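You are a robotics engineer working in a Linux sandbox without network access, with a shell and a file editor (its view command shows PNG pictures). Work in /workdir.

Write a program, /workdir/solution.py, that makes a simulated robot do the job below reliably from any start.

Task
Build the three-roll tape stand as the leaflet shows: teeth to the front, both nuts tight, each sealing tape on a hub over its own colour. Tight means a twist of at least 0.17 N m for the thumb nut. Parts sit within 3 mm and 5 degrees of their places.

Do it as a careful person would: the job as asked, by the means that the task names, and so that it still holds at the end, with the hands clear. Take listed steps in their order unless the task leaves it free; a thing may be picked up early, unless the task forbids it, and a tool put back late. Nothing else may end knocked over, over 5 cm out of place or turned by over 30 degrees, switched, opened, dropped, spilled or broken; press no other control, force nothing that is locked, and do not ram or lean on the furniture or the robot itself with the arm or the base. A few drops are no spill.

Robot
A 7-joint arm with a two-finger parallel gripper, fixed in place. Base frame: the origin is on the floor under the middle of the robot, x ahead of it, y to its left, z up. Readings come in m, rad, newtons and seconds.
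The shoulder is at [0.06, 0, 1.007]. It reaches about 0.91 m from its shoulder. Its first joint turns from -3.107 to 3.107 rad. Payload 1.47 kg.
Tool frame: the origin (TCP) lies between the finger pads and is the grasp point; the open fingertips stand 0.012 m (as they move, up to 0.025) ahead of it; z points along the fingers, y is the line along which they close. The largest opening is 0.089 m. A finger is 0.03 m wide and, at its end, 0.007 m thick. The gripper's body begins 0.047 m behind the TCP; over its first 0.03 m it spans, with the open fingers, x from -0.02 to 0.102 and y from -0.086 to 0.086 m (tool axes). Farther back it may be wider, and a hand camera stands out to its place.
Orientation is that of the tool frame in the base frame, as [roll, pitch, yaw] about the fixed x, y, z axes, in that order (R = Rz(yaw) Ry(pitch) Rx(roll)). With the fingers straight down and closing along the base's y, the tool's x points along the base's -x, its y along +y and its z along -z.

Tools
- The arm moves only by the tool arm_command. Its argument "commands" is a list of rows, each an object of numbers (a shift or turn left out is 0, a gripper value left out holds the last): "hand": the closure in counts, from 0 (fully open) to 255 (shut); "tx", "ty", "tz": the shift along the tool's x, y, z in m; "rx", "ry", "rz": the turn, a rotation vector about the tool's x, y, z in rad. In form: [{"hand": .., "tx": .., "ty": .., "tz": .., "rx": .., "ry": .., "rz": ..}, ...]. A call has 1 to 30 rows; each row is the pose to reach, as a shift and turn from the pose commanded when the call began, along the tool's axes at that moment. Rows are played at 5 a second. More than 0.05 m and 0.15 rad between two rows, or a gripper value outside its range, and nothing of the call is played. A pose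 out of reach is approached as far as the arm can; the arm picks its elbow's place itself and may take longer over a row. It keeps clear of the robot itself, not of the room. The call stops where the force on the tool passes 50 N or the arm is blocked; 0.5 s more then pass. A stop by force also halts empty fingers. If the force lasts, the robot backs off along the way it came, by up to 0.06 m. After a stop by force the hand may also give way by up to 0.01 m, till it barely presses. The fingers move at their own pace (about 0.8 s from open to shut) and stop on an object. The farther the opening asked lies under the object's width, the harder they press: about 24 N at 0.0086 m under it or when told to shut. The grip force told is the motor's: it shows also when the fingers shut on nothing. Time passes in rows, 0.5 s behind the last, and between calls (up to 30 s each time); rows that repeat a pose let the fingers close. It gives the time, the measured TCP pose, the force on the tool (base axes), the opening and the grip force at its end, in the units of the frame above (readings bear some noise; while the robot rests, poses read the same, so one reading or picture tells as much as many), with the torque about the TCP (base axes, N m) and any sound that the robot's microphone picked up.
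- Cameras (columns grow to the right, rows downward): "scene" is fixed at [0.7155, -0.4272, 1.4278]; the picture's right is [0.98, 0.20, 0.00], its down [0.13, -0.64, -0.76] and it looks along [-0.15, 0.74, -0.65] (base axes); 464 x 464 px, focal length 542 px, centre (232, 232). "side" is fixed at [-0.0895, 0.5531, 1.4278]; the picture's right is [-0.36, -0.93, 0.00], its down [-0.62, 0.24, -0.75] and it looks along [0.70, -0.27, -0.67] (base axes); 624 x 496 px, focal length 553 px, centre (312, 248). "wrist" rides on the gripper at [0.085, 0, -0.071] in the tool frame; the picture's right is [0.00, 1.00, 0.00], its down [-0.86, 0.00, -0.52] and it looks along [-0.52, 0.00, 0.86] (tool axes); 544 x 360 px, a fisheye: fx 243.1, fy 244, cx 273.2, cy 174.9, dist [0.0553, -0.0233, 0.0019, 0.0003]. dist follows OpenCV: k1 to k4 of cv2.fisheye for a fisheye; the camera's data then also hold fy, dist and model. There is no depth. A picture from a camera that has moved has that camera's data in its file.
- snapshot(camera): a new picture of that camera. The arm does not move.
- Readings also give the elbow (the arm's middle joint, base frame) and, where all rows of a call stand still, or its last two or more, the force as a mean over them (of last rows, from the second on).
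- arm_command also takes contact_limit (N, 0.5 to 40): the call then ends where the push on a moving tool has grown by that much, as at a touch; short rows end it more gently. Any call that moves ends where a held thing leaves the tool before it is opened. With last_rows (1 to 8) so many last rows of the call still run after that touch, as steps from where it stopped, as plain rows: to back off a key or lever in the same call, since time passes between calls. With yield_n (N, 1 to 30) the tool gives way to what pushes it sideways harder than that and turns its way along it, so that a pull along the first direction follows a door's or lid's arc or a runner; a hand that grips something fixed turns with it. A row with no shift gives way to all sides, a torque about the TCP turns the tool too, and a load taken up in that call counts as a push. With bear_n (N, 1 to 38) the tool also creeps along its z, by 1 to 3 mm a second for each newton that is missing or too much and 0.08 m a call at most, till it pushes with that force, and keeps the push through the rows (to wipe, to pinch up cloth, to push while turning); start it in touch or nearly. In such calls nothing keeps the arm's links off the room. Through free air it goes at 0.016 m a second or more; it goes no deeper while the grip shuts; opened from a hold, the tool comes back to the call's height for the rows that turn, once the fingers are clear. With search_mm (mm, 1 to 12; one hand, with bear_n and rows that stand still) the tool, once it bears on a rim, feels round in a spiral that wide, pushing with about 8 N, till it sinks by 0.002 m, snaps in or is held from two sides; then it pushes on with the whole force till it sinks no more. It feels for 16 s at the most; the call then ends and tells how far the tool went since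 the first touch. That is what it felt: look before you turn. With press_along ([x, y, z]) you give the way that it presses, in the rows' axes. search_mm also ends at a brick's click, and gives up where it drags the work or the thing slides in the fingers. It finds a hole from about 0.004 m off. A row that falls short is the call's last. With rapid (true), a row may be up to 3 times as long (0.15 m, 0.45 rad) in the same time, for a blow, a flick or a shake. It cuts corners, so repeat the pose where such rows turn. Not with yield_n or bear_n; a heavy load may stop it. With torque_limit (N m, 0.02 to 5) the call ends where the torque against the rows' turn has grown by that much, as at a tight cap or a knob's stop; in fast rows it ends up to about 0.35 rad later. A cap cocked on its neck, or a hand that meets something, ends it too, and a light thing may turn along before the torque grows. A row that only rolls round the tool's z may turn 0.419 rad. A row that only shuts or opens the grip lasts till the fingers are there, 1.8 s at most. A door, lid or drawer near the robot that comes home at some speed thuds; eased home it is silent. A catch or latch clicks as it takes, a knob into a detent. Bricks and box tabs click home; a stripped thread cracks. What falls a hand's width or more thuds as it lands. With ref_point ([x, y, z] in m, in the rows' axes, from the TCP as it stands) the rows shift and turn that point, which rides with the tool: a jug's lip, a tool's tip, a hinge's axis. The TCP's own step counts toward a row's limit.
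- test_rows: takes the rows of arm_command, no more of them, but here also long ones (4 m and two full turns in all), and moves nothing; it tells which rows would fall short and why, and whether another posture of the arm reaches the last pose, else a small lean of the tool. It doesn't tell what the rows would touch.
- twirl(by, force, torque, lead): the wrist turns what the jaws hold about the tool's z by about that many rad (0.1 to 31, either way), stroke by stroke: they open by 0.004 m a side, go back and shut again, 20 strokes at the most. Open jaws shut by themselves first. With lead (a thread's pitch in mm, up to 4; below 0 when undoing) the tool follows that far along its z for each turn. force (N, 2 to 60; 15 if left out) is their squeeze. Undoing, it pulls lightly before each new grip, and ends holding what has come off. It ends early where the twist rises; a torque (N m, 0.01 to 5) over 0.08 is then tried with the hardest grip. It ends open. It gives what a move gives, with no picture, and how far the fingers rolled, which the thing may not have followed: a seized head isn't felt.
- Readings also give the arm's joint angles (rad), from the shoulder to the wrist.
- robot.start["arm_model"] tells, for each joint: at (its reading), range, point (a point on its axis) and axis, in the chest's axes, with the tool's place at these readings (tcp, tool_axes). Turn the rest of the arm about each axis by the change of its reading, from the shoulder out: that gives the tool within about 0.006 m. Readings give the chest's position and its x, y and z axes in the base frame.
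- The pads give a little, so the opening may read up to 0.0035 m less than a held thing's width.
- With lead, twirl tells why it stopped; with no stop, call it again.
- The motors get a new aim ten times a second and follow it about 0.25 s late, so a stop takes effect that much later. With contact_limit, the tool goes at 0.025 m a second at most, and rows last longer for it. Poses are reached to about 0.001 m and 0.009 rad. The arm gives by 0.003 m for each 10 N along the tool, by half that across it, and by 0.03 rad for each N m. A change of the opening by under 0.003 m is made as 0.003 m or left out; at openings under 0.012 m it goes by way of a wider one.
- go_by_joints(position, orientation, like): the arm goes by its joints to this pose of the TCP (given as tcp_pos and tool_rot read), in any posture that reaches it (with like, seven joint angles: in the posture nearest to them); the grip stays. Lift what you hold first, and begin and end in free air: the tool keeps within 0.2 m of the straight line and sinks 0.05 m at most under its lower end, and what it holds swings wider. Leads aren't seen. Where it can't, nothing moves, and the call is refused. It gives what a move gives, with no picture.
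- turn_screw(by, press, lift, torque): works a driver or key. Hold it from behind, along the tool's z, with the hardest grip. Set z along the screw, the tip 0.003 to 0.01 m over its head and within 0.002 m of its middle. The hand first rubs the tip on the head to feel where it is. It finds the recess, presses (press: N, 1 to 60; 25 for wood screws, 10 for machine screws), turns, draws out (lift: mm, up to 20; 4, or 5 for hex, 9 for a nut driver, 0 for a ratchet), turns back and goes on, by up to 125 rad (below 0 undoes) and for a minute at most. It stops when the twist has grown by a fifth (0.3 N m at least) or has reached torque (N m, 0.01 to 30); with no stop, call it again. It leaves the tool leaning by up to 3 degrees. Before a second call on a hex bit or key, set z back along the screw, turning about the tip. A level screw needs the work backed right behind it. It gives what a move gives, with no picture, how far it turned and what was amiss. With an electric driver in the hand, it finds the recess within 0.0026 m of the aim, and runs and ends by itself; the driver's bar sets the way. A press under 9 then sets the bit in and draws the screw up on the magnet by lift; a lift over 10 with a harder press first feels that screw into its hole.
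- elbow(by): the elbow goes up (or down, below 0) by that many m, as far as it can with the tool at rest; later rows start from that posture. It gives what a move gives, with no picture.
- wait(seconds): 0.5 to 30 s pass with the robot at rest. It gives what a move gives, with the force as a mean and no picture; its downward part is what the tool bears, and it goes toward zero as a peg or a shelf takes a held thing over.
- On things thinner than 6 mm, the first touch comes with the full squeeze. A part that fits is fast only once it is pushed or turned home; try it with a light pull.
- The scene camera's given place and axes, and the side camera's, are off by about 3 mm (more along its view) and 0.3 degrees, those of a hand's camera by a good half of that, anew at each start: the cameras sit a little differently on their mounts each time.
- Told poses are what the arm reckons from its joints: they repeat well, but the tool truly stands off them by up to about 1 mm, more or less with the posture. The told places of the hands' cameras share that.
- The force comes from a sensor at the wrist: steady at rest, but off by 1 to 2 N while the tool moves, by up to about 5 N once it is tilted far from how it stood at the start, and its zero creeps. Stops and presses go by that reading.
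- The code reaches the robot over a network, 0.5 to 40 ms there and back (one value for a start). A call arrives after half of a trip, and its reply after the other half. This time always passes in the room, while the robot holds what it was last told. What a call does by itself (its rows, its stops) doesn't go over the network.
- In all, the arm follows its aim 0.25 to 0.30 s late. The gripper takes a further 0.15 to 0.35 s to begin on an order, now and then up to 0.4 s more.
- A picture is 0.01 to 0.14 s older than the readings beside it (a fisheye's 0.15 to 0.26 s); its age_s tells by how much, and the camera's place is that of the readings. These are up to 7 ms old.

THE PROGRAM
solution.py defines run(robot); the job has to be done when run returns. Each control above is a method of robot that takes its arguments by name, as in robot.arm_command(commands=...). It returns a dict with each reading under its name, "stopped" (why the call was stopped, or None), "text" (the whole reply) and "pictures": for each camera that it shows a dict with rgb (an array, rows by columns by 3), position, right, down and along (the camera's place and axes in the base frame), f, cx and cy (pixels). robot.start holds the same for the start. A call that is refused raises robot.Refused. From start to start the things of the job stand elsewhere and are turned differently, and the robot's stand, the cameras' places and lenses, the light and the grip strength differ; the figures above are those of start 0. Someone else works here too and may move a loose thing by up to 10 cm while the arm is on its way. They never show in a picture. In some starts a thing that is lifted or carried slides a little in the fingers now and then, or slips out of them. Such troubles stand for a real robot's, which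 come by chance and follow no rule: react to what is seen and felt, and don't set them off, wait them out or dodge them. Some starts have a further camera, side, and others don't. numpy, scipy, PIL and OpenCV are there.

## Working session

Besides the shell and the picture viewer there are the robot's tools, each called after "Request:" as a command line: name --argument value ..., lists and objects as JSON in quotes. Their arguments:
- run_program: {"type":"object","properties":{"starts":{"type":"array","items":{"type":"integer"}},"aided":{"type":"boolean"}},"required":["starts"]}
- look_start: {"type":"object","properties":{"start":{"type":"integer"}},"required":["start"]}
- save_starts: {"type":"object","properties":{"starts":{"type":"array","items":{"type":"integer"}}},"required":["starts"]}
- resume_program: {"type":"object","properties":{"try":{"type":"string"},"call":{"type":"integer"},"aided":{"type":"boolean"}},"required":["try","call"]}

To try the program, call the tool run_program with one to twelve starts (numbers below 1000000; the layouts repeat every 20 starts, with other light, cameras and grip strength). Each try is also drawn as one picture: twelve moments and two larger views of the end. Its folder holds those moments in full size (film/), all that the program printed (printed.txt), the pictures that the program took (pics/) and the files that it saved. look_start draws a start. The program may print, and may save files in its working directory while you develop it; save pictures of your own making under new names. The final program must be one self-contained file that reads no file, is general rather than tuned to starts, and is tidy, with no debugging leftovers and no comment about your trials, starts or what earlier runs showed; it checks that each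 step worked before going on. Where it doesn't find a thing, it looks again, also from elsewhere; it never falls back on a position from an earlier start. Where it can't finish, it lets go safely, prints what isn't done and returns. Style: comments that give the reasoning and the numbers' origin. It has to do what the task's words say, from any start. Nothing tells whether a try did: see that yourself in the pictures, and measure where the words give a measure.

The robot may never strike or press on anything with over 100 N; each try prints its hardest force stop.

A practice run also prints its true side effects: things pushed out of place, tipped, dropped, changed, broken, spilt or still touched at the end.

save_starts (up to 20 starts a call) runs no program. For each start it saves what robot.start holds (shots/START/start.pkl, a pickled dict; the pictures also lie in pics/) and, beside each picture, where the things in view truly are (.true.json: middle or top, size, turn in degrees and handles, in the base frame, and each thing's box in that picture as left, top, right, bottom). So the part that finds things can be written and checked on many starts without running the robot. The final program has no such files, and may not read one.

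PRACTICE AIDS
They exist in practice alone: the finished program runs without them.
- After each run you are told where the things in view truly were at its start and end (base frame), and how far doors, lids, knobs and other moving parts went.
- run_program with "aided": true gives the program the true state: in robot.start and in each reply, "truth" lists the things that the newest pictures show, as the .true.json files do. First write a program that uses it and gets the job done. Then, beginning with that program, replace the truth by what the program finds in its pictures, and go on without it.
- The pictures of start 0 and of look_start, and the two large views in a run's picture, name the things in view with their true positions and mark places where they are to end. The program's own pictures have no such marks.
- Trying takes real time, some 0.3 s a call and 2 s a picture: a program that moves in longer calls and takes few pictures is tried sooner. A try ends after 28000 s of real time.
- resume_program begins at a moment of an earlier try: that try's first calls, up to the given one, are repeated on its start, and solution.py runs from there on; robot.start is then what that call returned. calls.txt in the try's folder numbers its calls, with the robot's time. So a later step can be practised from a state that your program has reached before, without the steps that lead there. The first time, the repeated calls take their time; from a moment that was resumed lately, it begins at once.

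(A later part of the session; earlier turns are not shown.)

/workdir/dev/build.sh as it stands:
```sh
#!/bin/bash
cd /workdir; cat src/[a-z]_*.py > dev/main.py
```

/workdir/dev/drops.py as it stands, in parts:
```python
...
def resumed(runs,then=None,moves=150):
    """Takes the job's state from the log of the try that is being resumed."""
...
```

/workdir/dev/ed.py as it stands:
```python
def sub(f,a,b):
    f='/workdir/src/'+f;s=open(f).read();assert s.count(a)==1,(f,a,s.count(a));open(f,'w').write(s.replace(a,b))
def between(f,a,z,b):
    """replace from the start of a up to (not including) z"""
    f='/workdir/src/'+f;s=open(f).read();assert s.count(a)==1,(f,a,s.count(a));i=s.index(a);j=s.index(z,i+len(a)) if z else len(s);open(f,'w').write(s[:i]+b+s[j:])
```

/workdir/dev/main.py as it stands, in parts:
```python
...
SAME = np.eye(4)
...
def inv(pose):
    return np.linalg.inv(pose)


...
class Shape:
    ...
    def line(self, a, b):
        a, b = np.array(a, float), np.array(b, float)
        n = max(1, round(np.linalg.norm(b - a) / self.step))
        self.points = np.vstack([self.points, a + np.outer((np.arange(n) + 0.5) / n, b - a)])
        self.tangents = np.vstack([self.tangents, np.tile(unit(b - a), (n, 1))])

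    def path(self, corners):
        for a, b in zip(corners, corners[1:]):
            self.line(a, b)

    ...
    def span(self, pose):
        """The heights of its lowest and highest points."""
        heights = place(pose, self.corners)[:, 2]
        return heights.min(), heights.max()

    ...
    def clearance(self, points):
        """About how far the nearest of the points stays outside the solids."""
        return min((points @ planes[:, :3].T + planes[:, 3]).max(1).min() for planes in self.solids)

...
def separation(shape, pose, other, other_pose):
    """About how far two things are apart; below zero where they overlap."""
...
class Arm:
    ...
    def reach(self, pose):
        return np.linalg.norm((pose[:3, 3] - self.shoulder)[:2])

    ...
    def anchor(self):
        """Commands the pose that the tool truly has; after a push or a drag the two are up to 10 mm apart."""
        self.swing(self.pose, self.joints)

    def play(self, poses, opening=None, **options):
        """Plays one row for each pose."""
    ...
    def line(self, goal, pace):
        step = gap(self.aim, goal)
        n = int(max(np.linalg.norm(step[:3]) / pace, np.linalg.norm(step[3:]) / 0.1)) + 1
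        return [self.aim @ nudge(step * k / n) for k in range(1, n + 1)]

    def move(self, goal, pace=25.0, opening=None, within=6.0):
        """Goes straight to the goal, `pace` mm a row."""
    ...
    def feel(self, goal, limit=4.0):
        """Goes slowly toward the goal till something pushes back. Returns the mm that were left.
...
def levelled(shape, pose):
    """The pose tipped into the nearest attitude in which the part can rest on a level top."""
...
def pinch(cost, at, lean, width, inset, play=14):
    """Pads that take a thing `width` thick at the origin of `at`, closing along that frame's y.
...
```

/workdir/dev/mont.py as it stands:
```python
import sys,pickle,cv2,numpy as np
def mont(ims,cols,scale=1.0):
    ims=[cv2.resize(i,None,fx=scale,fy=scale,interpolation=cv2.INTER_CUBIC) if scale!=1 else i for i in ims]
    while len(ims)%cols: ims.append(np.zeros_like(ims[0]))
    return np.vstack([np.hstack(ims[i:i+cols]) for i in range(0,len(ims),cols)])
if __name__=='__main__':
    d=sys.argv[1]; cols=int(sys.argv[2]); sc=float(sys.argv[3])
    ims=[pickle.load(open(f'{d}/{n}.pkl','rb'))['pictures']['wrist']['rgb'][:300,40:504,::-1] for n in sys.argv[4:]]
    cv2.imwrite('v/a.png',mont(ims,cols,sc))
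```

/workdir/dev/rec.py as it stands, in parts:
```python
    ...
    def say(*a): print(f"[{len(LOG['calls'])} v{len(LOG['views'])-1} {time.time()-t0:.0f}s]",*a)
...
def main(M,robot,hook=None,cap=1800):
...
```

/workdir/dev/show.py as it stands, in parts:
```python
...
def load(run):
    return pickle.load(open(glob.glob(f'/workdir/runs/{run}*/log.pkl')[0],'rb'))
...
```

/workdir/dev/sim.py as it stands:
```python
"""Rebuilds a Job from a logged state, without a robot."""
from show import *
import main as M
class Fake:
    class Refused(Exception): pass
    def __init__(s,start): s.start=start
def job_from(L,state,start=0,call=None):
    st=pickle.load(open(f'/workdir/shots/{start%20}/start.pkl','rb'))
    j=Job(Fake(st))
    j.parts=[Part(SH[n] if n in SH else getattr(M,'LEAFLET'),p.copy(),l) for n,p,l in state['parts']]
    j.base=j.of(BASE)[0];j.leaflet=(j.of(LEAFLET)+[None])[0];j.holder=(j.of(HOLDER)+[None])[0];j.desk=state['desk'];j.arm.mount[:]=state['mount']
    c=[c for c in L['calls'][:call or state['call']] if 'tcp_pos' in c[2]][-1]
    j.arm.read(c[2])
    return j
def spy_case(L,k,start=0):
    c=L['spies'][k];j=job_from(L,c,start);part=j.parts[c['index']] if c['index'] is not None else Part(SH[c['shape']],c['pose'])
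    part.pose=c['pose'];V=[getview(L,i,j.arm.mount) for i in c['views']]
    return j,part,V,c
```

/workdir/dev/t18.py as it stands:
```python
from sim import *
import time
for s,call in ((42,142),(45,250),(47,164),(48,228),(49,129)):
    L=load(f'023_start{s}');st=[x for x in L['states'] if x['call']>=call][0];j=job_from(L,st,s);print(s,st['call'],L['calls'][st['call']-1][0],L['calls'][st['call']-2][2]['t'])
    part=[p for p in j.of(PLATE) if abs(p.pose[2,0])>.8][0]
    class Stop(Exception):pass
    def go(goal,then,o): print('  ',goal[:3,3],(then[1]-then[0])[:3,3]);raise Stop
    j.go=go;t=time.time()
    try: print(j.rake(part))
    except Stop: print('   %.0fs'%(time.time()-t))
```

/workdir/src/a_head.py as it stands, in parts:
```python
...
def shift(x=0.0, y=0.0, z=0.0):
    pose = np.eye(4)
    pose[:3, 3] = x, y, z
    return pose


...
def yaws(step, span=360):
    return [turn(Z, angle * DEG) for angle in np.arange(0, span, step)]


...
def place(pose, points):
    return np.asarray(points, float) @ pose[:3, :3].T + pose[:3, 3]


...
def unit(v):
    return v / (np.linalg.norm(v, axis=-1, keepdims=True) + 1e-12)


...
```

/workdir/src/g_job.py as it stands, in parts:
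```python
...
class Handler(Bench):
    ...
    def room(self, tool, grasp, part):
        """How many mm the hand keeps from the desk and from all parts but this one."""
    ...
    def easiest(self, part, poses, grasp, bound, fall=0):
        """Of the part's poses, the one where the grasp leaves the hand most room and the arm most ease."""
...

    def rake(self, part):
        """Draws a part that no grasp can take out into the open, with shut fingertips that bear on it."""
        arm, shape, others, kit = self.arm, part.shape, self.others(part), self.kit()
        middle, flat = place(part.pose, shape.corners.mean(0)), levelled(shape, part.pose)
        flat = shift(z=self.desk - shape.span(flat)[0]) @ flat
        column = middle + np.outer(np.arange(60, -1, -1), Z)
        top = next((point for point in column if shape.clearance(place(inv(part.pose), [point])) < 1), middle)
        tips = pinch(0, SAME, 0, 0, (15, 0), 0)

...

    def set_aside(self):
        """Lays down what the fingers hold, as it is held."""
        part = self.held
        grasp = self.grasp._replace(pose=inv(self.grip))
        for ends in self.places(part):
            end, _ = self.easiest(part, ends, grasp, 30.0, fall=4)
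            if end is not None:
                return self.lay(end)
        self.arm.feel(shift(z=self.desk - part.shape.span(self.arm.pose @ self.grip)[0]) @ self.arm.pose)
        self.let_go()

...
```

```bash
cd /workdir/dev && python - <<'E'
from ed import *
between('g_job.py','    def rake(self','    def set_aside(','''    def exits(self, part):
        """Straight level ways along which the part could slide, as lists of shifts; the most freeing first."""
        shape, others, kit, ways = part.shape, self.others(part), self.kit(), []
        flat = levelled(shape, part.pose)
        flat = shift(z=self.desk - shape.span(flat)[0]) @ flat

        def gaps(pose):
            return np.array([separation(shape, pose, other, at) for other, at in others])

        least = gaps(part.pose).clip(max=0) - 2
        for yaw in yaws(20):
            steps = []
            for length in range(15, 121, 15):
                steps = steps + [shift(*length * yaw[:3, 0])]
                if (gaps(steps[-1] @ part.pose) < least).any():
                    break
                end = steps[-1] @ flat @ shift(*shape.corners.mean(0))
                astray = max((kit.equations @ (*end[:2, 3], 1)).max(), 0) + max(self.arm.reach(end) - 660, 0)
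                cost = length / 8 + astray / 3 - min(gaps(steps[-1] @ flat).min(), 30)
                ways.append((cost + 10 * part.failures * self.dice.random(), steps))
        return [steps for _, steps in sorted(ways, key=lambda way: way[0])]

    def rake(self, part):
        """Draws a part that no grasp can take out into the open, with shut fingertips that bear on it."""
        arm, shape = self.arm, part.shape
        column = place(part.pose, shape.corners.mean(0)) + np.outer(np.arange(60, -1, -1), Z)
        top = next((point for point in column if shape.clearance(place(inv(part.pose), [point])) < 1), column[-1])
        touches = [pinch(0, SAME, 0, 0, (15, 0), 0), pinch(0, SAME, 30, 0, (2, 1), 0)]  # leaning reaches farther
        for steps, tips in itertools.product(self.exits(part)[:20], touches):
            poses = [pose for pose in (shift(*top) @ yaw for yaw in yaws(30))
                     if all(self.room(step @ pose @ tips.pose, tips, part) > 1 for step in steps)]
            start, _ = self.easiest(part, poses, tips, 10.0)
            if start is not None:
                tool = start @ tips.pose
                self.go(shift(z=20) @ tool, [tool], 0)
                part.lost, part.failures = True, part.failures + 1
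                arm.feel(shift(z=-5) @ tool, 3)
                arm.play(arm.line(steps[-1] @ arm.aim, 4.1), bear_n=5, press_along=(-tool[2, :3]).tolist())
                arm.anchor()
                arm.move(shift(z=30) @ arm.aim)
                part.pose = steps[-1] @ part.pose
                return True
        return False

''')
E
sh build.sh; python t18.py | grep -v "s$"
```

```text
42 142 snapshot 225.0Traceback (most recent call last):
  File "/workdir/dev/t18.py", line 9, in <module>
    try: print(j.rake(part))
               ~~~~~~^^^^^^
  File "/workdir/dev/main.py", line 1526, in rake
    self.go(shift(z=20) @ tool, [tool], 0)
    ~~~~~~~^^^^^^^^^^^^^^^^^^^^^^^^^^^^^^^
  File "/workdir/dev/t18.py", line 7, in go
    def go(goal,then,o): print('  ',goal[:3,3],(then[1]-then[0])[:3,3]);raise Stop
                                                ~~~~^^^
IndexError: list index out of range
```

Request:
resume_program --try "023_start42" --call 142 --aided true

```text
start 42: the program ran to its end; ended at 398 s after 63 calls; force stops 0; side effects: none; picture: runs/024_start42/film.png
truly, at the start (base frame, m): tape stand base middle [0.578, 0.342, 0.769], turned -42.0 degrees; cheek plate middle [0.369, 0.579, 0.764], turned -49.0 degrees; cheek plate middle [0.393, 0.552, 0.764], turned -49.0 degrees; cheek plate middle [0.416, 0.524, 0.764], turned 131.0 degrees; cheek plate middle [0.44, 0.497, 0.764], turned -49.0 degrees; sealing tape middle [0.727, 0.146, 0.767], turned -38.0 degrees; roll hub middle [0.614, 0.12, 0.756], turned -38.0 degrees; sealing tape middle [0.782, 0.217, 0.767], turned -38.0 degrees; roll hub middle [0.669, 0.191, 0.756], turned -38.0 degrees; sealing tape middle [0.672, 0.074, 0.767], turned -38.0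 degrees; roll hub middle [0.724, 0.262, 0.756], turned -38.0 degrees; guide rod middle [0.319, 0.384, 0.75], turned -47.0 degrees; tear bar middle [0.282, 0.35, 0.754], turned -47.0 degrees; thumb nut middle [0.513, 0.25, 0.737], turned 52.0 degrees; thumb nut middle [0.468, 0.227, 0.737], turned -58.0 degrees; bar holder middle [0.299, 0.365, 0.74], turned -47.0 degrees
truly, at the end (base frame, m): tape stand base middle [0.565, 0.349, 0.769], turned -48.0 degrees; cheek plate middle [0.348, 0.6, 0.746], turned 131.0 degrees; cheek plate middle [0.393, 0.552, 0.764], turned -49.0 degrees; cheek plate middle [0.416, 0.524, 0.764], turned 131.0 degrees; cheek plate middle [0.44, 0.497, 0.764], turned -49.0 degrees; sealing tape middle [0.727, 0.146, 0.767], turned -38.0 degrees; roll hub middle [0.614, 0.12, 0.756], turned -38.0 degrees; sealing tape middle [0.782, 0.217, 0.767], turned -38.0 degrees; roll hub middle [0.669, 0.191, 0.756], turned -38.0 degrees; sealing tape middle [0.672, 0.074, 0.767], turned -38.0 degrees; roll hub middle [0.724, 0.262, 0.756], turned -38.0 degrees; guide rod middle [0.319, 0.384, 0.75], turned -47.0 degrees; tear bar middle [0.282, 0.35, 0.754], turned -47.0 degrees; thumb nut middle [0.513, 0.25, 0.737], turned 52.0 degrees; thumb nut middle [0.468, 0.227, 0.737], turned -58.0 degrees; cheek holder middle [0.404, 0.538, 0.737], turned -49.0 degrees
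Not done: fitting a cheek plate, fitting a cheek plate, fitting a cheek plate, fitting a cheek plate
```

```bash
cd /workdir/dev && cut -c1-170 ../runs/024_start42/log.txt | grep -v "stays\|best" | head -24; python - <<'E'
from show import *
L=load('024_start42')
for i,c in enumerate(L['calls']):
    if c[0]=='arm_command' and ('bear_n' in c[1] or 'contact_limit' in c[1]): print(i,len(c[1]['commands']),c[2]['t'],c[2]['tcp_pos'],c[2]['ft_force'],c[2]['width'],c[2]['stopped'])
E
```

```text
[0 v-1 0s] resuming /workdir/runs/023_start42/log.pkl 142
[0 v2 1s] ADVANCE ['fitting a cheek plate'] []
[1 v2 1s] choose cheek plate None
[1 v2 1s] choose cheek plate None
[1 v2 1s] choose cheek plate None
[1 v2 1s] choose cheek plate None
[1 v2 1s] choose cheek plate None
[1 v2 1s] choose cheek plate None
[5 v2 4s]   feel left 6.9 calls 2 [-0.3  0.   0.5]
[8 v2 7s] RAKE cheek plate True [366. 581. 755.] [-75.   0.   0.] [([-0.4, 0.1, 0.0], None)]
[8 v2 7s] ADVANCE ['fitting a cheek plate'] ['cheek plate']
[24 v5 14s]   refit plate rack [-1.3 -0.2  1.5  0.   0.   1.2] 0.46 
[24 v5 14s]   GONE cheek plate 3 0.03/0.07 [  3   2  -4  71   3 -50] err [-75.   1.  -1.] tilt 111
[24 v5 46s] spy 0 r 160 cheek plate [366. 580. 756.] up [0.93, 0.01, -0.37] 0.54 err [-0. -0. -0.] tilt 111
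[38 v8 59s]   refit plate rack [ 1.5  0.1 -0.7  0.   0.  -0.8] 0.49 
[38 v8 77s] spy 1 r 100 cheek plate [365. 580. 756.] up [0.93, 0.0, -0.36] 0.62 err [-0. -0. -1.] tilt 111
[38 v8 77s] ADVANCE ['fitting a cheek plate'] []
[39 v8 81s] choose cheek plate None
[39 v8 81s] choose cheek plate None
[39 v8 81s] choose cheek plate None
[39 v8 81s] choose cheek plate None
[39 v8 81s] choose cheek plate None
[39 v8 81s] choose cheek plate None
[43 v8 84s]   feel left 6.1 calls 2 [0.1 0.  0.5]
3 10 232.6 [0.3582, 0.6009, 0.7815] [-0.1, 0.1, 0.2] 0.0 stopped in row 9: the force on the tool changed by as much as was asked; the commanded pose now lies on the row's line, as far along as the tool got
4 4 233.7 [0.3583, 0.6009, 0.7809] [-0.3, 0.0, 0.5] 0.0 stopped in row 3: the force on the tool changed by as much as was asked; the commanded pose now lies on the row's line, as far along as the tool got
5 19 238.1 [0.2824, 0.6011, 0.7544] [-0.4, 0.1, 0.0] 0.0 None
41 10 336.9 [0.3574, 0.5999, 0.7806] [0.2, 0.1, 0.5] 0.0 stopped in row 9: the force on the tool changed by as much as was asked; the commanded pose now lies on the row's line, as far along as the tool got
42 4 338.0 [0.3571, 0.5996, 0.7805] [0.1, 0.0, 0.5] 0.0 stopped in row 3: the force on the tool changed by as much as was asked; the commanded pose now lies on the row's line, as far along as the tool got
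43 15 341.6 [0.3001, 0.6197, 0.7625] [-0.2, 0.1, 0.0] 0.0 None
```

```bash
cd /workdir/dev && cat > ../solution.py <<'E'
import sys
sys.path.insert(0,'/workdir/dev')
import rec,main,drops,numpy as np
def exp(M,say):
    play=M.Arm.play
    def p(s,poses,opening=None,**k):
        if 'bear_n' not in k: return play(s,poses,opening,**k)
        d=M.unit((poses[-1]-s.aim)[:3,3])
        def where():
            T=s.robot.snapshot(camera='scene')['truth'];t=min((t for t in T if t['name']=='cheek plate'),key=lambda t:np.linalg.norm(np.array(t['centre'])[:2]*1000-s.pose[:2,3]));return t['centre'],t['tilt']
        k['bear_n']=8
        play(s,[s.aim]*5,**k);say('pressed',s.pose[:3,3],s.force,where())
        for i in range(4):
            play(s,s.line(M.shift(*d*10)@s.aim,1.5),**k);say('drag',s.pose[:3,3],s.force,where())
    M.Arm.play=p
def run(robot): rec.main(main,robot,drops.resumed(['023'],exp,moves=1),cap=900)
E
```

```text
(no output)
```

Request:
resume_program --try "023_start42" --call 142 --aided true

```text
start 42: the program ran to its end; ended at 249 s after 19 calls; force stops 0; side effects: none; picture: runs/025_start42/film.png
truly, at the start (base frame, m): tape stand base middle [0.578, 0.342, 0.769], turned -42.0 degrees; cheek plate middle [0.369, 0.579, 0.764], turned -49.0 degrees; cheek plate middle [0.393, 0.552, 0.764], turned -49.0 degrees; cheek plate middle [0.416, 0.524, 0.764], turned 131.0 degrees; cheek plate middle [0.44, 0.497, 0.764], turned -49.0 degrees; sealing tape middle [0.727, 0.146, 0.767], turned -38.0 degrees; roll hub middle [0.614, 0.12, 0.756], turned -38.0 degrees; sealing tape middle [0.782, 0.217, 0.767], turned -38.0 degrees; roll hub middle [0.669, 0.191, 0.756], turned -38.0 degrees; sealing tape middle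 [0.672, 0.074, 0.767], turned -38.0 degrees; roll hub middle [0.724, 0.262, 0.756], turned -38.0 degrees; guide rod middle [0.319, 0.384, 0.75], turned -47.0 degrees; tear bar middle [0.282, 0.35, 0.754], turned -47.0 degrees; thumb nut middle [0.513, 0.25, 0.737], turned 52.0 degrees; thumb nut middle [0.468, 0.227, 0.737], turned -58.0 degrees; bar holder middle [0.299, 0.365, 0.74], turned -47.0 degrees
truly, at the end (base frame, m): tape stand base middle [0.565, 0.349, 0.769], turned -48.0 degrees; cheek plate middle [0.349, 0.601, 0.746], turned 131.0 degrees; cheek plate middle [0.392, 0.552, 0.764], turned -49.0 degrees; cheek plate middle [0.416, 0.524, 0.764], turned 131.0 degrees; cheek plate middle [0.44, 0.497, 0.764], turned -49.0 degrees; sealing tape middle [0.727, 0.146, 0.767], turned -38.0 degrees; roll hub middle [0.614, 0.12, 0.756], turned -38.0 degrees; sealing tape middle [0.782, 0.217, 0.767], turned -38.0 degrees; roll hub middle [0.669, 0.191, 0.756], turned -38.0 degrees; sealing tape middle [0.672, 0.074, 0.767], turned -38.0 degrees; roll hub middle [0.724, 0.262, 0.756], turned -38.0 degrees; guide rod middle [0.319, 0.384, 0.75], turned -47.0 degrees; tear bar middle [0.282, 0.35, 0.754], turned -47.0 degrees; thumb nut middle [0.513, 0.25, 0.737], turned 52.0 degrees; thumb nut middle [0.468, 0.227, 0.737], turned -58.0 degrees; cheek holder middle [0.404, 0.538, 0.737], turned -49.0 degrees
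Not done: fitting a cheek plate, fitting a cheek plate, fitting a cheek plate, fitting a cheek plate, fitting a guide rod, fitting a tear bar, fitting a thumb nut, fitting a thumb nut, fitting a roll
```

```bash
cd /workdir/dev && grep "pressed\|drag\|Error" ../runs/025_start42/log.txt
```

```text
[7 v2 6s] pressed [359.  601.4 779.9] [-0.5 -3.8  8.5] ([0.351, 0.6, 0.75], 91)
[9 v2 7s] drag [351.5 603.4 780.8] [2.7 1.6 7.3] ([0.35, 0.601, 0.747], 106)
[11 v2 8s] drag [340.2 603.2 778.6] [2.2 1.3 7. ] ([0.349, 0.601, 0.746], 112)
[13 v2 9s] drag [329.9 602.7 776.2] [1.7 1.1 5.7] ([0.349, 0.601, 0.746], 112)
[15 v2 11s] drag [320.  603.1 773.4] [2.1 1.2 7.4] ([0.349, 0.601, 0.746], 112)
```

```bash
cd /workdir && ls && ls src dev && wc -l src/*.py && cat solution.py
```

```text
dev
old
pics
runs
shots
solution.py
src
start0
v
dev:
__pycache__
build.sh
calls.py
cam.py
cases
cases.py
crop.py
drops.py
ed.py
ev.sh
lay.py
lg.sh
m1.py
m2.py
m3.py
main.py
main_old.py
meas.py
mont.py
multi.py
mv.py
ortho.py
rec.py
rf.py
show.py
sim.py
t1.py
t10.py
t11.py
t12.py
t13.py
t14.py
t15.py
t16.py
t17.py
t18.py
t2.py
t3.py
t4.py
t5.py
t6.py
t7.py
t8.py
t9.py
tw.py
wrap.py

src:
a_head.py
b_shapes.py
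c_vision.py
d_arm.py
e_job.py
f_grasps.py
g_job.py
   97 src/a_head.py
  337 src/b_shapes.py
  313 src/c_vision.py
  203 src/d_arm.py
  307 src/e_job.py
   65 src/f_grasps.py
  537 src/g_job.py
 1859 total
import sys
sys.path.insert(0,'/workdir/dev')
import rec,main,drops,numpy as np
def exp(M,say):
    play=M.Arm.play
    def p(s,poses,opening=None,**k):
        if 'bear_n' not in k: return play(s,poses,opening,**k)
        d=M.unit((poses[-1]-s.aim)[:3,3])
        def where():
            T=s.robot.snapshot(camera='scene')['truth'];t=min((t for t in T if t['name']=='cheek plate'),key=lambda t:np.linalg.norm(np.array(t['centre'])[:2]*1000-s.pose[:2,3]));return t['centre'],t['tilt']
        k['bear_n']=8
        play(s,[s.aim]*5,**k);say('pressed',s.pose[:3,3],s.force,where())
        for i in range(4):
            play(s,s.line(M.shift(*d*10)@s.aim,1.5),**k);say('drag',s.pose[:3,3],s.force,where())
    M.Arm.play=p
def run(robot): rec.main(main,robot,drops.resumed(['023'],exp,moves=1),cap=900)
```

```bash
cd /workdir && cat src/a_head.py src/b_shapes.py
```

```text
"""Builds the three-roll tape stand: plates, guide rod, tear bar, nuts, rolls on hubs.

The program keeps a model of where every part is and always does the leaflet's first missing
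step. A part that was moved, slipped or did not go home is searched for and taken up again
from wherever it lies. Parts are found with the wrist camera by matching edge models, since
sunlight can bleach their colours.

Lengths are in mm throughout; only class Arm speaks metres. A pose is a 4 x 4 matrix, in the
robot's base frame unless it is said to be in a part's.
"""
import functools
import itertools
from collections import namedtuple

import cv2
import numpy as np
from scipy.spatial import ConvexHull
from scipy.spatial.transform import Rotation

X, Y, Z = np.eye(3)
DEG = np.pi / 180
SAME = np.eye(4)


class Trouble(Exception):
    """A step did not work out."""


# ---------------------------------------------------------------- poses

def shift(x=0.0, y=0.0, z=0.0):
    pose = np.eye(4)
    pose[:3, 3] = x, y, z
    return pose


def turn(axis, angle):
    pose = np.eye(4)
    pose[:3, :3] = cv2.Rodrigues(np.asarray(axis, float) * angle)[0]
    return pose


def yaws(step, span=360):
    return [turn(Z, angle * DEG) for angle in np.arange(0, span, step)]


def frame(origin, axes):
    pose = shift(*origin)
    pose[:3, :3] = Rotation.from_matrix(np.transpose(axes)).as_matrix()
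    return pose


def nudge(step):
    """The pose for a shift and a rotation vector, six numbers in all."""
    return shift(*step[:3]) @ turn(step[3:], 1.0)


def gap(a, b):
    """Shift and rotation vector from pose a to pose b, along a's axes."""
    rel = inv(a) @ b
    return np.r_[rel[:3, 3], Rotation.from_matrix(rel[:3, :3]).as_rotvec()]


def inv(pose):
    return np.linalg.inv(pose)


def place(pose, points):
    return np.asarray(points, float) @ pose[:3, :3].T + pose[:3, 3]


def spot(pose):
    """The pose's place, with the base frame's axes."""
    return shift(*pose[:3, 3])


def heading(pose):
    return np.arctan2(pose[1, 0], pose[0, 0])


def apart(a, b):
    """Level distance between two poses."""
    return np.linalg.norm(a[:2, 3] - b[:2, 3])


def backed(tool, distance):
    """The tool so far back up the steepest way that slides the pads along what is between them."""
    return shift(*distance * unit(Z - tool[2, 1] * tool[:3, 1])) @ tool


def unit(v):
    return v / (np.linalg.norm(v, axis=-1, keepdims=True) + 1e-12)


DOWN = turn(X, np.pi)  # fingers straight down, the camera's side toward +x
ABOUT = turn(Z, np.pi)
TIPPED, ROLLED = turn(Y, np.pi / 2), turn(X, np.pi / 2)


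# ---------------------------------------------------------------- models of the parts

class Shape:
    """A part as sampled edges, to match in pictures, and convex solids, which hide and collide."""

    def __init__(self, name, step=4.0, round_=False, flips=(), lookalikes=(), lies=(SAME,)):
        self.name, self.step = name, step
        self.round = round_            # alike all round its z axis
        self.flips = [SAME, *flips]    # further turns that leave it as it is
        self.lookalikes = [SAME, *lookalikes]  # turns that change only its details
        self.lies = lies               # the ways it comes to lie on a level top
        self.points, self.tangents, self.corners = np.zeros((3, 0, 3))
        self.barrels, self.solids = [], []

    def line(self, a, b):
        a, b = np.array(a, float), np.array(b, float)
        n = max(1, round(np.linalg.norm(b - a) / self.step))
        self.points = np.vstack([self.points, a + np.outer((np.arange(n) + 0.5) / n, b - a)])
        self.tangents = np.vstack([self.tangents, np.tile(unit(b - a), (n, 1))])

    def path(self, corners):
        for a, b in zip(corners, corners[1:]):
            self.line(a, b)

    def rectangle(self, x, y, z, wide, deep):
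        self.path([(x + i * wide / 2, y + j * deep / 2, z)
                   for i, j in ((1, 1), (1, -1), (-1, -1), (-1, 1), (1, 1))])

    @staticmethod
    def spokes(axis, n):
        u = unit(np.cross(axis, np.eye(3)[abs(axis).argmin()]))
        angles = np.arange(n) * 2 * np.pi / n
        return np.outer(np.cos(angles), u) + np.outer(np.sin(angles), np.cross(axis, u))

    def ring(self, centre, radius):
        spokes = self.spokes(Z, max(10, round(2 * np.pi * radius / self.step)))
        self.points = np.vstack([self.points, centre + radius * spokes])
        self.tangents = np.vstack([self.tangents, np.cross(Z, spokes)])

    def solid(self, corners):
        self.corners = np.vstack([self.corners, corners])
        self.solids.append(np.unique(ConvexHull(corners).equations.round(6), axis=0))

    def block(self, xs, ys, zs):
        self.solid(list(itertools.product(xs, ys, zs)))

    def board(self, x, y, top, wide, deep):
        """A block that stands on the desk, with its upper edges."""
        self.rectangle(x, y, top, wide, deep)
        self.block((x - wide / 2, x + wide / 2), (y - deep / 2, y + deep / 2), (0, top))

    def barrel(self, a, b, radius, outlined=True):
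        a, b = np.array(a, float), np.array(b, float)
        rim = radius * self.spokes(unit(b - a), 16)
        self.solid(np.vstack([a + rim, b + rim]))
        if outlined:
            self.barrels.append((a, b, radius, max(1, round(np.linalg.norm(b - a) / self.step))))

    def add(self, other, pose=SAME):
        self.points = np.vstack([self.points, place(pose, other.points)])
        self.tangents = np.vstack([self.tangents, other.tangents @ pose[:3, :3].T])
        self.corners = np.vstack([self.corners, place(pose, other.corners)])
        self.solids += [planes @ inv(pose) for planes in other.solids]
        self.barrels += [(place(pose, a), place(pose, b), *rest) for a, b, *rest in other.barrels]
        return self

    def radius(self):
        return np.linalg.norm(self.corners, axis=1).max()

    def symmetries(self):
        return [spin @ flip for flip in self.flips for spin in (yaws(15) if self.round else [SAME])]

    def span(self, pose):
        """The heights of its lowest and highest points."""
        heights = place(pose, self.corners)[:, 2]
        return heights.min(), heights.max()

    def offset(self, a, b):
        """The shift from pose a to pose b, and the angle between them as far as it makes a difference."""
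        turns = [(inv(a) @ b @ flip)[:3, :3] for flip in self.flips]
        cosine = max(turned[2, 2] if self.round else (turned.trace() - 1) / 2 for turned in turns)
        return b[:3, 3] - a[:3, 3], np.arccos(np.clip(cosine, -1, 1))

    def hides(self, eye, points):
        """Which points a solid hides from the eye. Solids shrink by 0.3 mm to spare their own edges."""
        hidden = np.zeros(len(points), bool)
        for planes in self.solids:
            room = -(planes[:, :3] @ eye + planes[:, 3] + 0.3)
            rate = (points - eye) @ planes[:, :3].T
            cross = room / np.where(rate == 0, 1e-9, rate)
            enter = np.where(rate < 0, cross, 0).max(1).clip(0)
            hidden |= enter < np.where(rate >= 0, cross, 1).min(1).clip(max=1)
        return hidden

    def clearance(self, points):
        """About how far the nearest of the points stays outside the solids."""
        return min((points @ planes[:, :3].T + planes[:, 3]).max(1).min() for planes in self.solids)

    def outline(self, eye):
        """Points and tangents of the edges and barrel contours that the eye sees."""
        points, tangents = [self.points], [self.tangents]
        for a, b, radius, n in self.barrels:
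            along = unit(b - a)
            out = eye - a - along * ((eye - a) @ along)
            lean = radius / max(np.linalg.norm(out), radius)
            for side in (-1, 1) if lean < 1 else ():
                rim = lean * unit(out) + side * np.sqrt(1 - lean ** 2) * np.cross(along, unit(out))
                points.append(a + radius * rim + np.outer((np.arange(n) + 0.5) / n, b - a))
                tangents.append(np.tile(along, (n, 1)))
        points, tangents = np.vstack(points), np.vstack(tangents)
        seen = ~self.hides(eye, points)
        return points[seen], tangents[seen]


def separation(shape, pose, other, other_pose):
    """About how far two things are apart; below zero where they overlap."""
    rel = inv(pose) @ other_pose
    coarse = np.linalg.norm(rel[:3, 3]) - shape.radius - other.radius
    if coarse > 40:
        return coarse
    return min(shape.clearance(place(rel, np.vstack([other.points, other.corners]))),
               other.clearance(place(inv(rel), np.vstack([shape.points, shape.corners]))))


# Sizes were measured on the kit. The base's axes: x to the right, y to the back, z up from the desk.
DESK = 730.0  # a first guess for the search; the look at the base measures it
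BASE_TOP, SLOT_FLOOR, POST_TOP, STUD_TOP = 24.0, 14.0, 58.0, 79.0
SLOTS = (-63.0, -21.0, 21.0, 63.0)
BAYS = (-42.0, 0.0, 42.0)
STUD_X, STUD_Y = 88.0, -50.0
ROD_Y, ROD_Z = -22.0, SLOT_FLOOR + 38.0      # the rod's axis in the plates' front notches
AXLE_Y, AXLE_Z = 24.0, SLOT_FLOOR + 45.5     # a hub's axis in their rear notches


def base_shape():
    s = Shape("base", 5.0, lookalikes=[ABOUT])
    s.board(0, 0, BASE_TOP, 208, 144)
    for x in SLOTS:
        s.rectangle(x, 0, BASE_TOP, 13, 121.3)
    s.step = 3.0
    for x in BAYS:
        s.rectangle(x, AXLE_Y, BASE_TOP, 24, 30)  # the colour patches
    for x in (-STUD_X, STUD_X):
        s.barrel((x, STUD_Y, BASE_TOP), (x, STUD_Y, POST_TOP), 8)
        s.ring((x, STUD_Y, POST_TOP), 8)
        s.barrel((x, STUD_Y, POST_TOP), (x, STUD_Y, STUD_TOP), 3, outlined=False)
    return s


def plate_shape():
    """Origin in the middle of the lower edge, axes as the base's once the plate stands in it."""
    s = Shape("cheek plate", 3.0, lookalikes=[ABOUT], lies=[SAME, TIPPED, inv(TIPPED)])
    front = [(-60, 44), (-29, 44), (-26.4, 40), (-26.4, 34)]
    middle = [(-17.6, 34), (-17.6, 41), (0, 56), (18, 56), (20.5, 52), (20.5, 42.5)]
    rear = [(27.5, 42.5), (27.5, 52), (30, 56), (48, 56), (60, 40)]
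    profile = [(-60, 0)] + front + middle + rear + [(60, 0)]
    for x in (-6, 6):
        s.path([(x, y, z) for y, z in profile + profile[:1]])
    for y, z in profile:
        s.line((-6, y, z), (6, y, z))
    for piece in (front, middle, rear, [(-60, 34), (60, 34)], [(20, 42.5), (28, 42.5)]):
        s.solid([(x, y, h) for x in (-6, 6) for y, z in piece for h in (0, z)])
    return s


def rod_shape():
    """Origin in the middle, z along it. The 8 mm shaft mirrors the room and looks a little thinner."""
    s = Shape("guide rod", 2.0, round_=True, flips=[DOWN], lies=[TIPPED])
    for side in (-1, 1):
        s.barrel(side * 71 * Z, side * 85 * Z, 7)
        s.ring(side * 71 * Z, 7)
        s.ring(side * 85 * Z, 7)
    s.step = 6.0
    for z in range(-71, 70, 24):  # in pieces, so that collision tests meet corners all along it
        s.barrel(z * Z, min(z + 24, 71) * Z, 3.8)
    return s


def bar_shape():
    """Origin in the middle of the underside, x along it, the toothed blade along the -y edge."""
    s = Shape("tear bar", 4.0, lookalikes=[ABOUT],
              lies=[SAME, ROLLED, inv(ROLLED), turn(X, -163 * DEG)])
    s.line((-100, 10, 8), (100, 10, 8))
    s.barrel((-72, -9.1, 14.3), (72, -9.1, 14.3), 1.2)  # the teeth shine as a ridge
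    s.rectangle(0, 0, 0, 200, 20)
    s.step = 2.0
    for side in (-1, 1):
        s.path([(side * 73, -10, 8), (side * 100, -10, 8), (side * 100, 10, 8)])
        for z in (0.4, 7.9):
            s.ring((side * STUD_X, 0, z), 3.2)
    s.block((-100, 100), (-10, 10), (0.2, 8))
    s.block((-72, 72), (-10, -8.5), (0.2, 13.5))
    return s


def nut_shape():
    """Origin in the middle. The knurled wheel stands on a narrow boss."""
    s = Shape("thumb nut", 2.0, round_=True, lookalikes=[shift(z=4) @ DOWN], lies=[SAME, TIPPED, DOWN])
    s.barrel(-3 * Z, 7 * Z, 11.5)
    s.barrel(-7 * Z, -3 * Z, 6, outlined=False)
    for z, radius in ((7, 11.5), (7, 3), (-3, 11.5), (-7, 3)):
        s.ring(z * Z, radius)
    return s


def hub_shape():
    """Origin in the middle of the barrel, z toward the flange. Loose, it lies on two of its rims."""
    s = Shape("roll hub", 2.0, round_=True, lies=[turn(Y, tilt * DEG) for tilt in (0, 82, 42, 153, 180)])
    s.ring(13.5 * Z, 15.5)
    s.barrel(12 * Z, 13.5 * Z, 15.5, outlined=False)
    s.barrel(-12 * Z, 12 * Z, 12)
    s.ring(-12 * Z, 12)
    s.barrel(-20 * Z, 20 * Z, 3, outlined=False)
    return s


def tape_shape(name="sealing tape", cored=True):
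    """Origin in the middle."""
    s = Shape(name, 3.0, round_=True, flips=cored * [DOWN], lies=[SAME, TIPPED])
    s.barrel(-12 * Z, 12 * Z, 29)
    for side in (-1, 1):
        s.ring(side * 12 * Z, 29)
        if cored or side < 0:
            s.ring(side * 12 * Z, 12.8)
    return s


def roll_shape(proud=0):
    return tape_shape("tape on its hub", cored=False).add(HUB, shift(z=proud))


def rack_shape():
    s = Shape("plate rack")
    s.board(0, 0, 14, 144, 140)
    for x in (-54, -18, 18, 54):
        s.rectangle(x, 0, 14, 14, 122)
    return s


def cradle_shape():
    s = Shape("rest of rod and bar")
    s.board(0, 0, 4, 220, 100)
    for x in (-54, 54):
        s.board(x, 0, 16, 7, 100)
        s.block((x - 3.5, x + 3.5), (18, 38), (16, 21))
    return s


def holder_shape():
    s = Shape("roll holder")
    s.board(0, 0, 14, 140, 256)
    for x in (8.5, 48.5):
        s.board(x, 0, 25, 6, 246)
    for y in (-90, 0, 90):
        s.ring((-46, y, 14), 3.7)
    return s


def leaflet_shape():
    """An A3 board that leans back; origin under the middle of its lower edge, y to the back."""
    s = Shape("leaflet", 8.0)
    face = Shape("face", 8.0)
    face.rectangle(0, 148.5, 0, 420, 297)
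    face.rectangle(152, 62, 0, 92, 61)  # the dark picture "from above"
    for a, b in (((-200, 137), (200, 137)), *(((x, 8), (x, 265)) for x in (-100, 0, 100))):
        face.line((*a, 0), (*b, 0))
    s.add(face, shift(z=5.5) @ turn(X, 60 * DEG))
    s.solid([(x, y, z) for x in (-210, 210) for y, z in ((0, 0), (0, 5.5), (148.5, 262.5), (160, 0))])
    return s


BASE, PLATE, ROD, BAR = base_shape(), plate_shape(), rod_shape(), bar_shape()
NUT, HUB, TAPE = nut_shape(), hub_shape(), tape_shape()
ROLL = roll_shape()
RACK, CRADLE, HOLDER, LEAFLET = rack_shape(), cradle_shape(), holder_shape(), leaflet_shape()
STANDING = (BASE, RACK, CRADLE, HOLDER, LEAFLET)  # these are never tipped over
RAIL_PLACES = [shift(28.5, y, 37) for y in (-90, 0, 90)]

# The kit's holders, and where each has room for which part.
STATIONS = (
    (RACK, [(PLATE, shift(x, 0, 6)) for x in (-54, -18, 18, 54)]),
    (CRADLE, [(ROD, shift(0, 28, 20) @ TIPPED), (BAR, shift(0, -22, 16))]),
    (HOLDER, [(TAPE, pose) for pose in RAIL_PLACES] + [(HUB, shift(-46, y, 26)) for y in (-90, 0, 90)]),
)


# ---------------------------------------------------------------- models of the hand

def tip_reach(width):
    """How far the fingertips stand ahead of the TCP: they swing on links 55 mm long (12 to 25 mm)."""
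    return np.sqrt(55 ** 2 - (width / 2 - 9) ** 2) - 29.4


def pads_shape(width):
    """The edges of the two finger pads that face the wrist camera, in the tool frame."""
    s = Shape("pads", 1.5)
    tip, half = tip_reach(width) - 2.2, 14.6
    for side in (-1, 1):
        inner = side * (width / 2 + 0.1)
        s.line((-half, inner, tip - 32), (-half, inner, tip - 3))
        s.line((-half + 3, inner, tip), (half - 3, inner, tip))
    return s


@functools.lru_cache(maxsize=None)
def fingers_shape(width, opening, margin=0.0):
    """What pads, brackets and links sweep between two openings, and a margin round the pads."""
    s = Shape("fingers")
    tip, inner, outer = tip_reach(width), width / 2, opening / 2
    for side in (-1, 1):
        s.block((-15 - margin, 15 + margin), (side * (inner - margin / 2), side * (outer + 7 + margin)),
                (tip - 42, tip + margin / 3))
        s.block((-12, 12), (side * inner, side * (outer + 15)), (tip - 50, tip - 13))
        links = ((inner, tip - 38), (outer + 19, tip - 38), (outer + 45, tip - 62), (0, -70), (70, -70))
        s.solid([(x, side * y, z) for x in (-18, 18) for y, z in links])
    return s


def body_shape():
    """The gripper's body with its camera, and the wrist behind them."""
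    s = Shape("body", 6.0)
    s.block((-20, 102), (-45, 45), (-77, -47))
    s.rectangle(41, 0, -47, 122, 90)
    s.barrel(-77 * Z, -250 * Z, 42, outlined=False)
    return s


BODY = body_shape()


@functools.lru_cache(maxsize=None)
def hand_shape(width, opening):
    return Shape("hand").add(fingers_shape(width, opening)).add(BODY)
```

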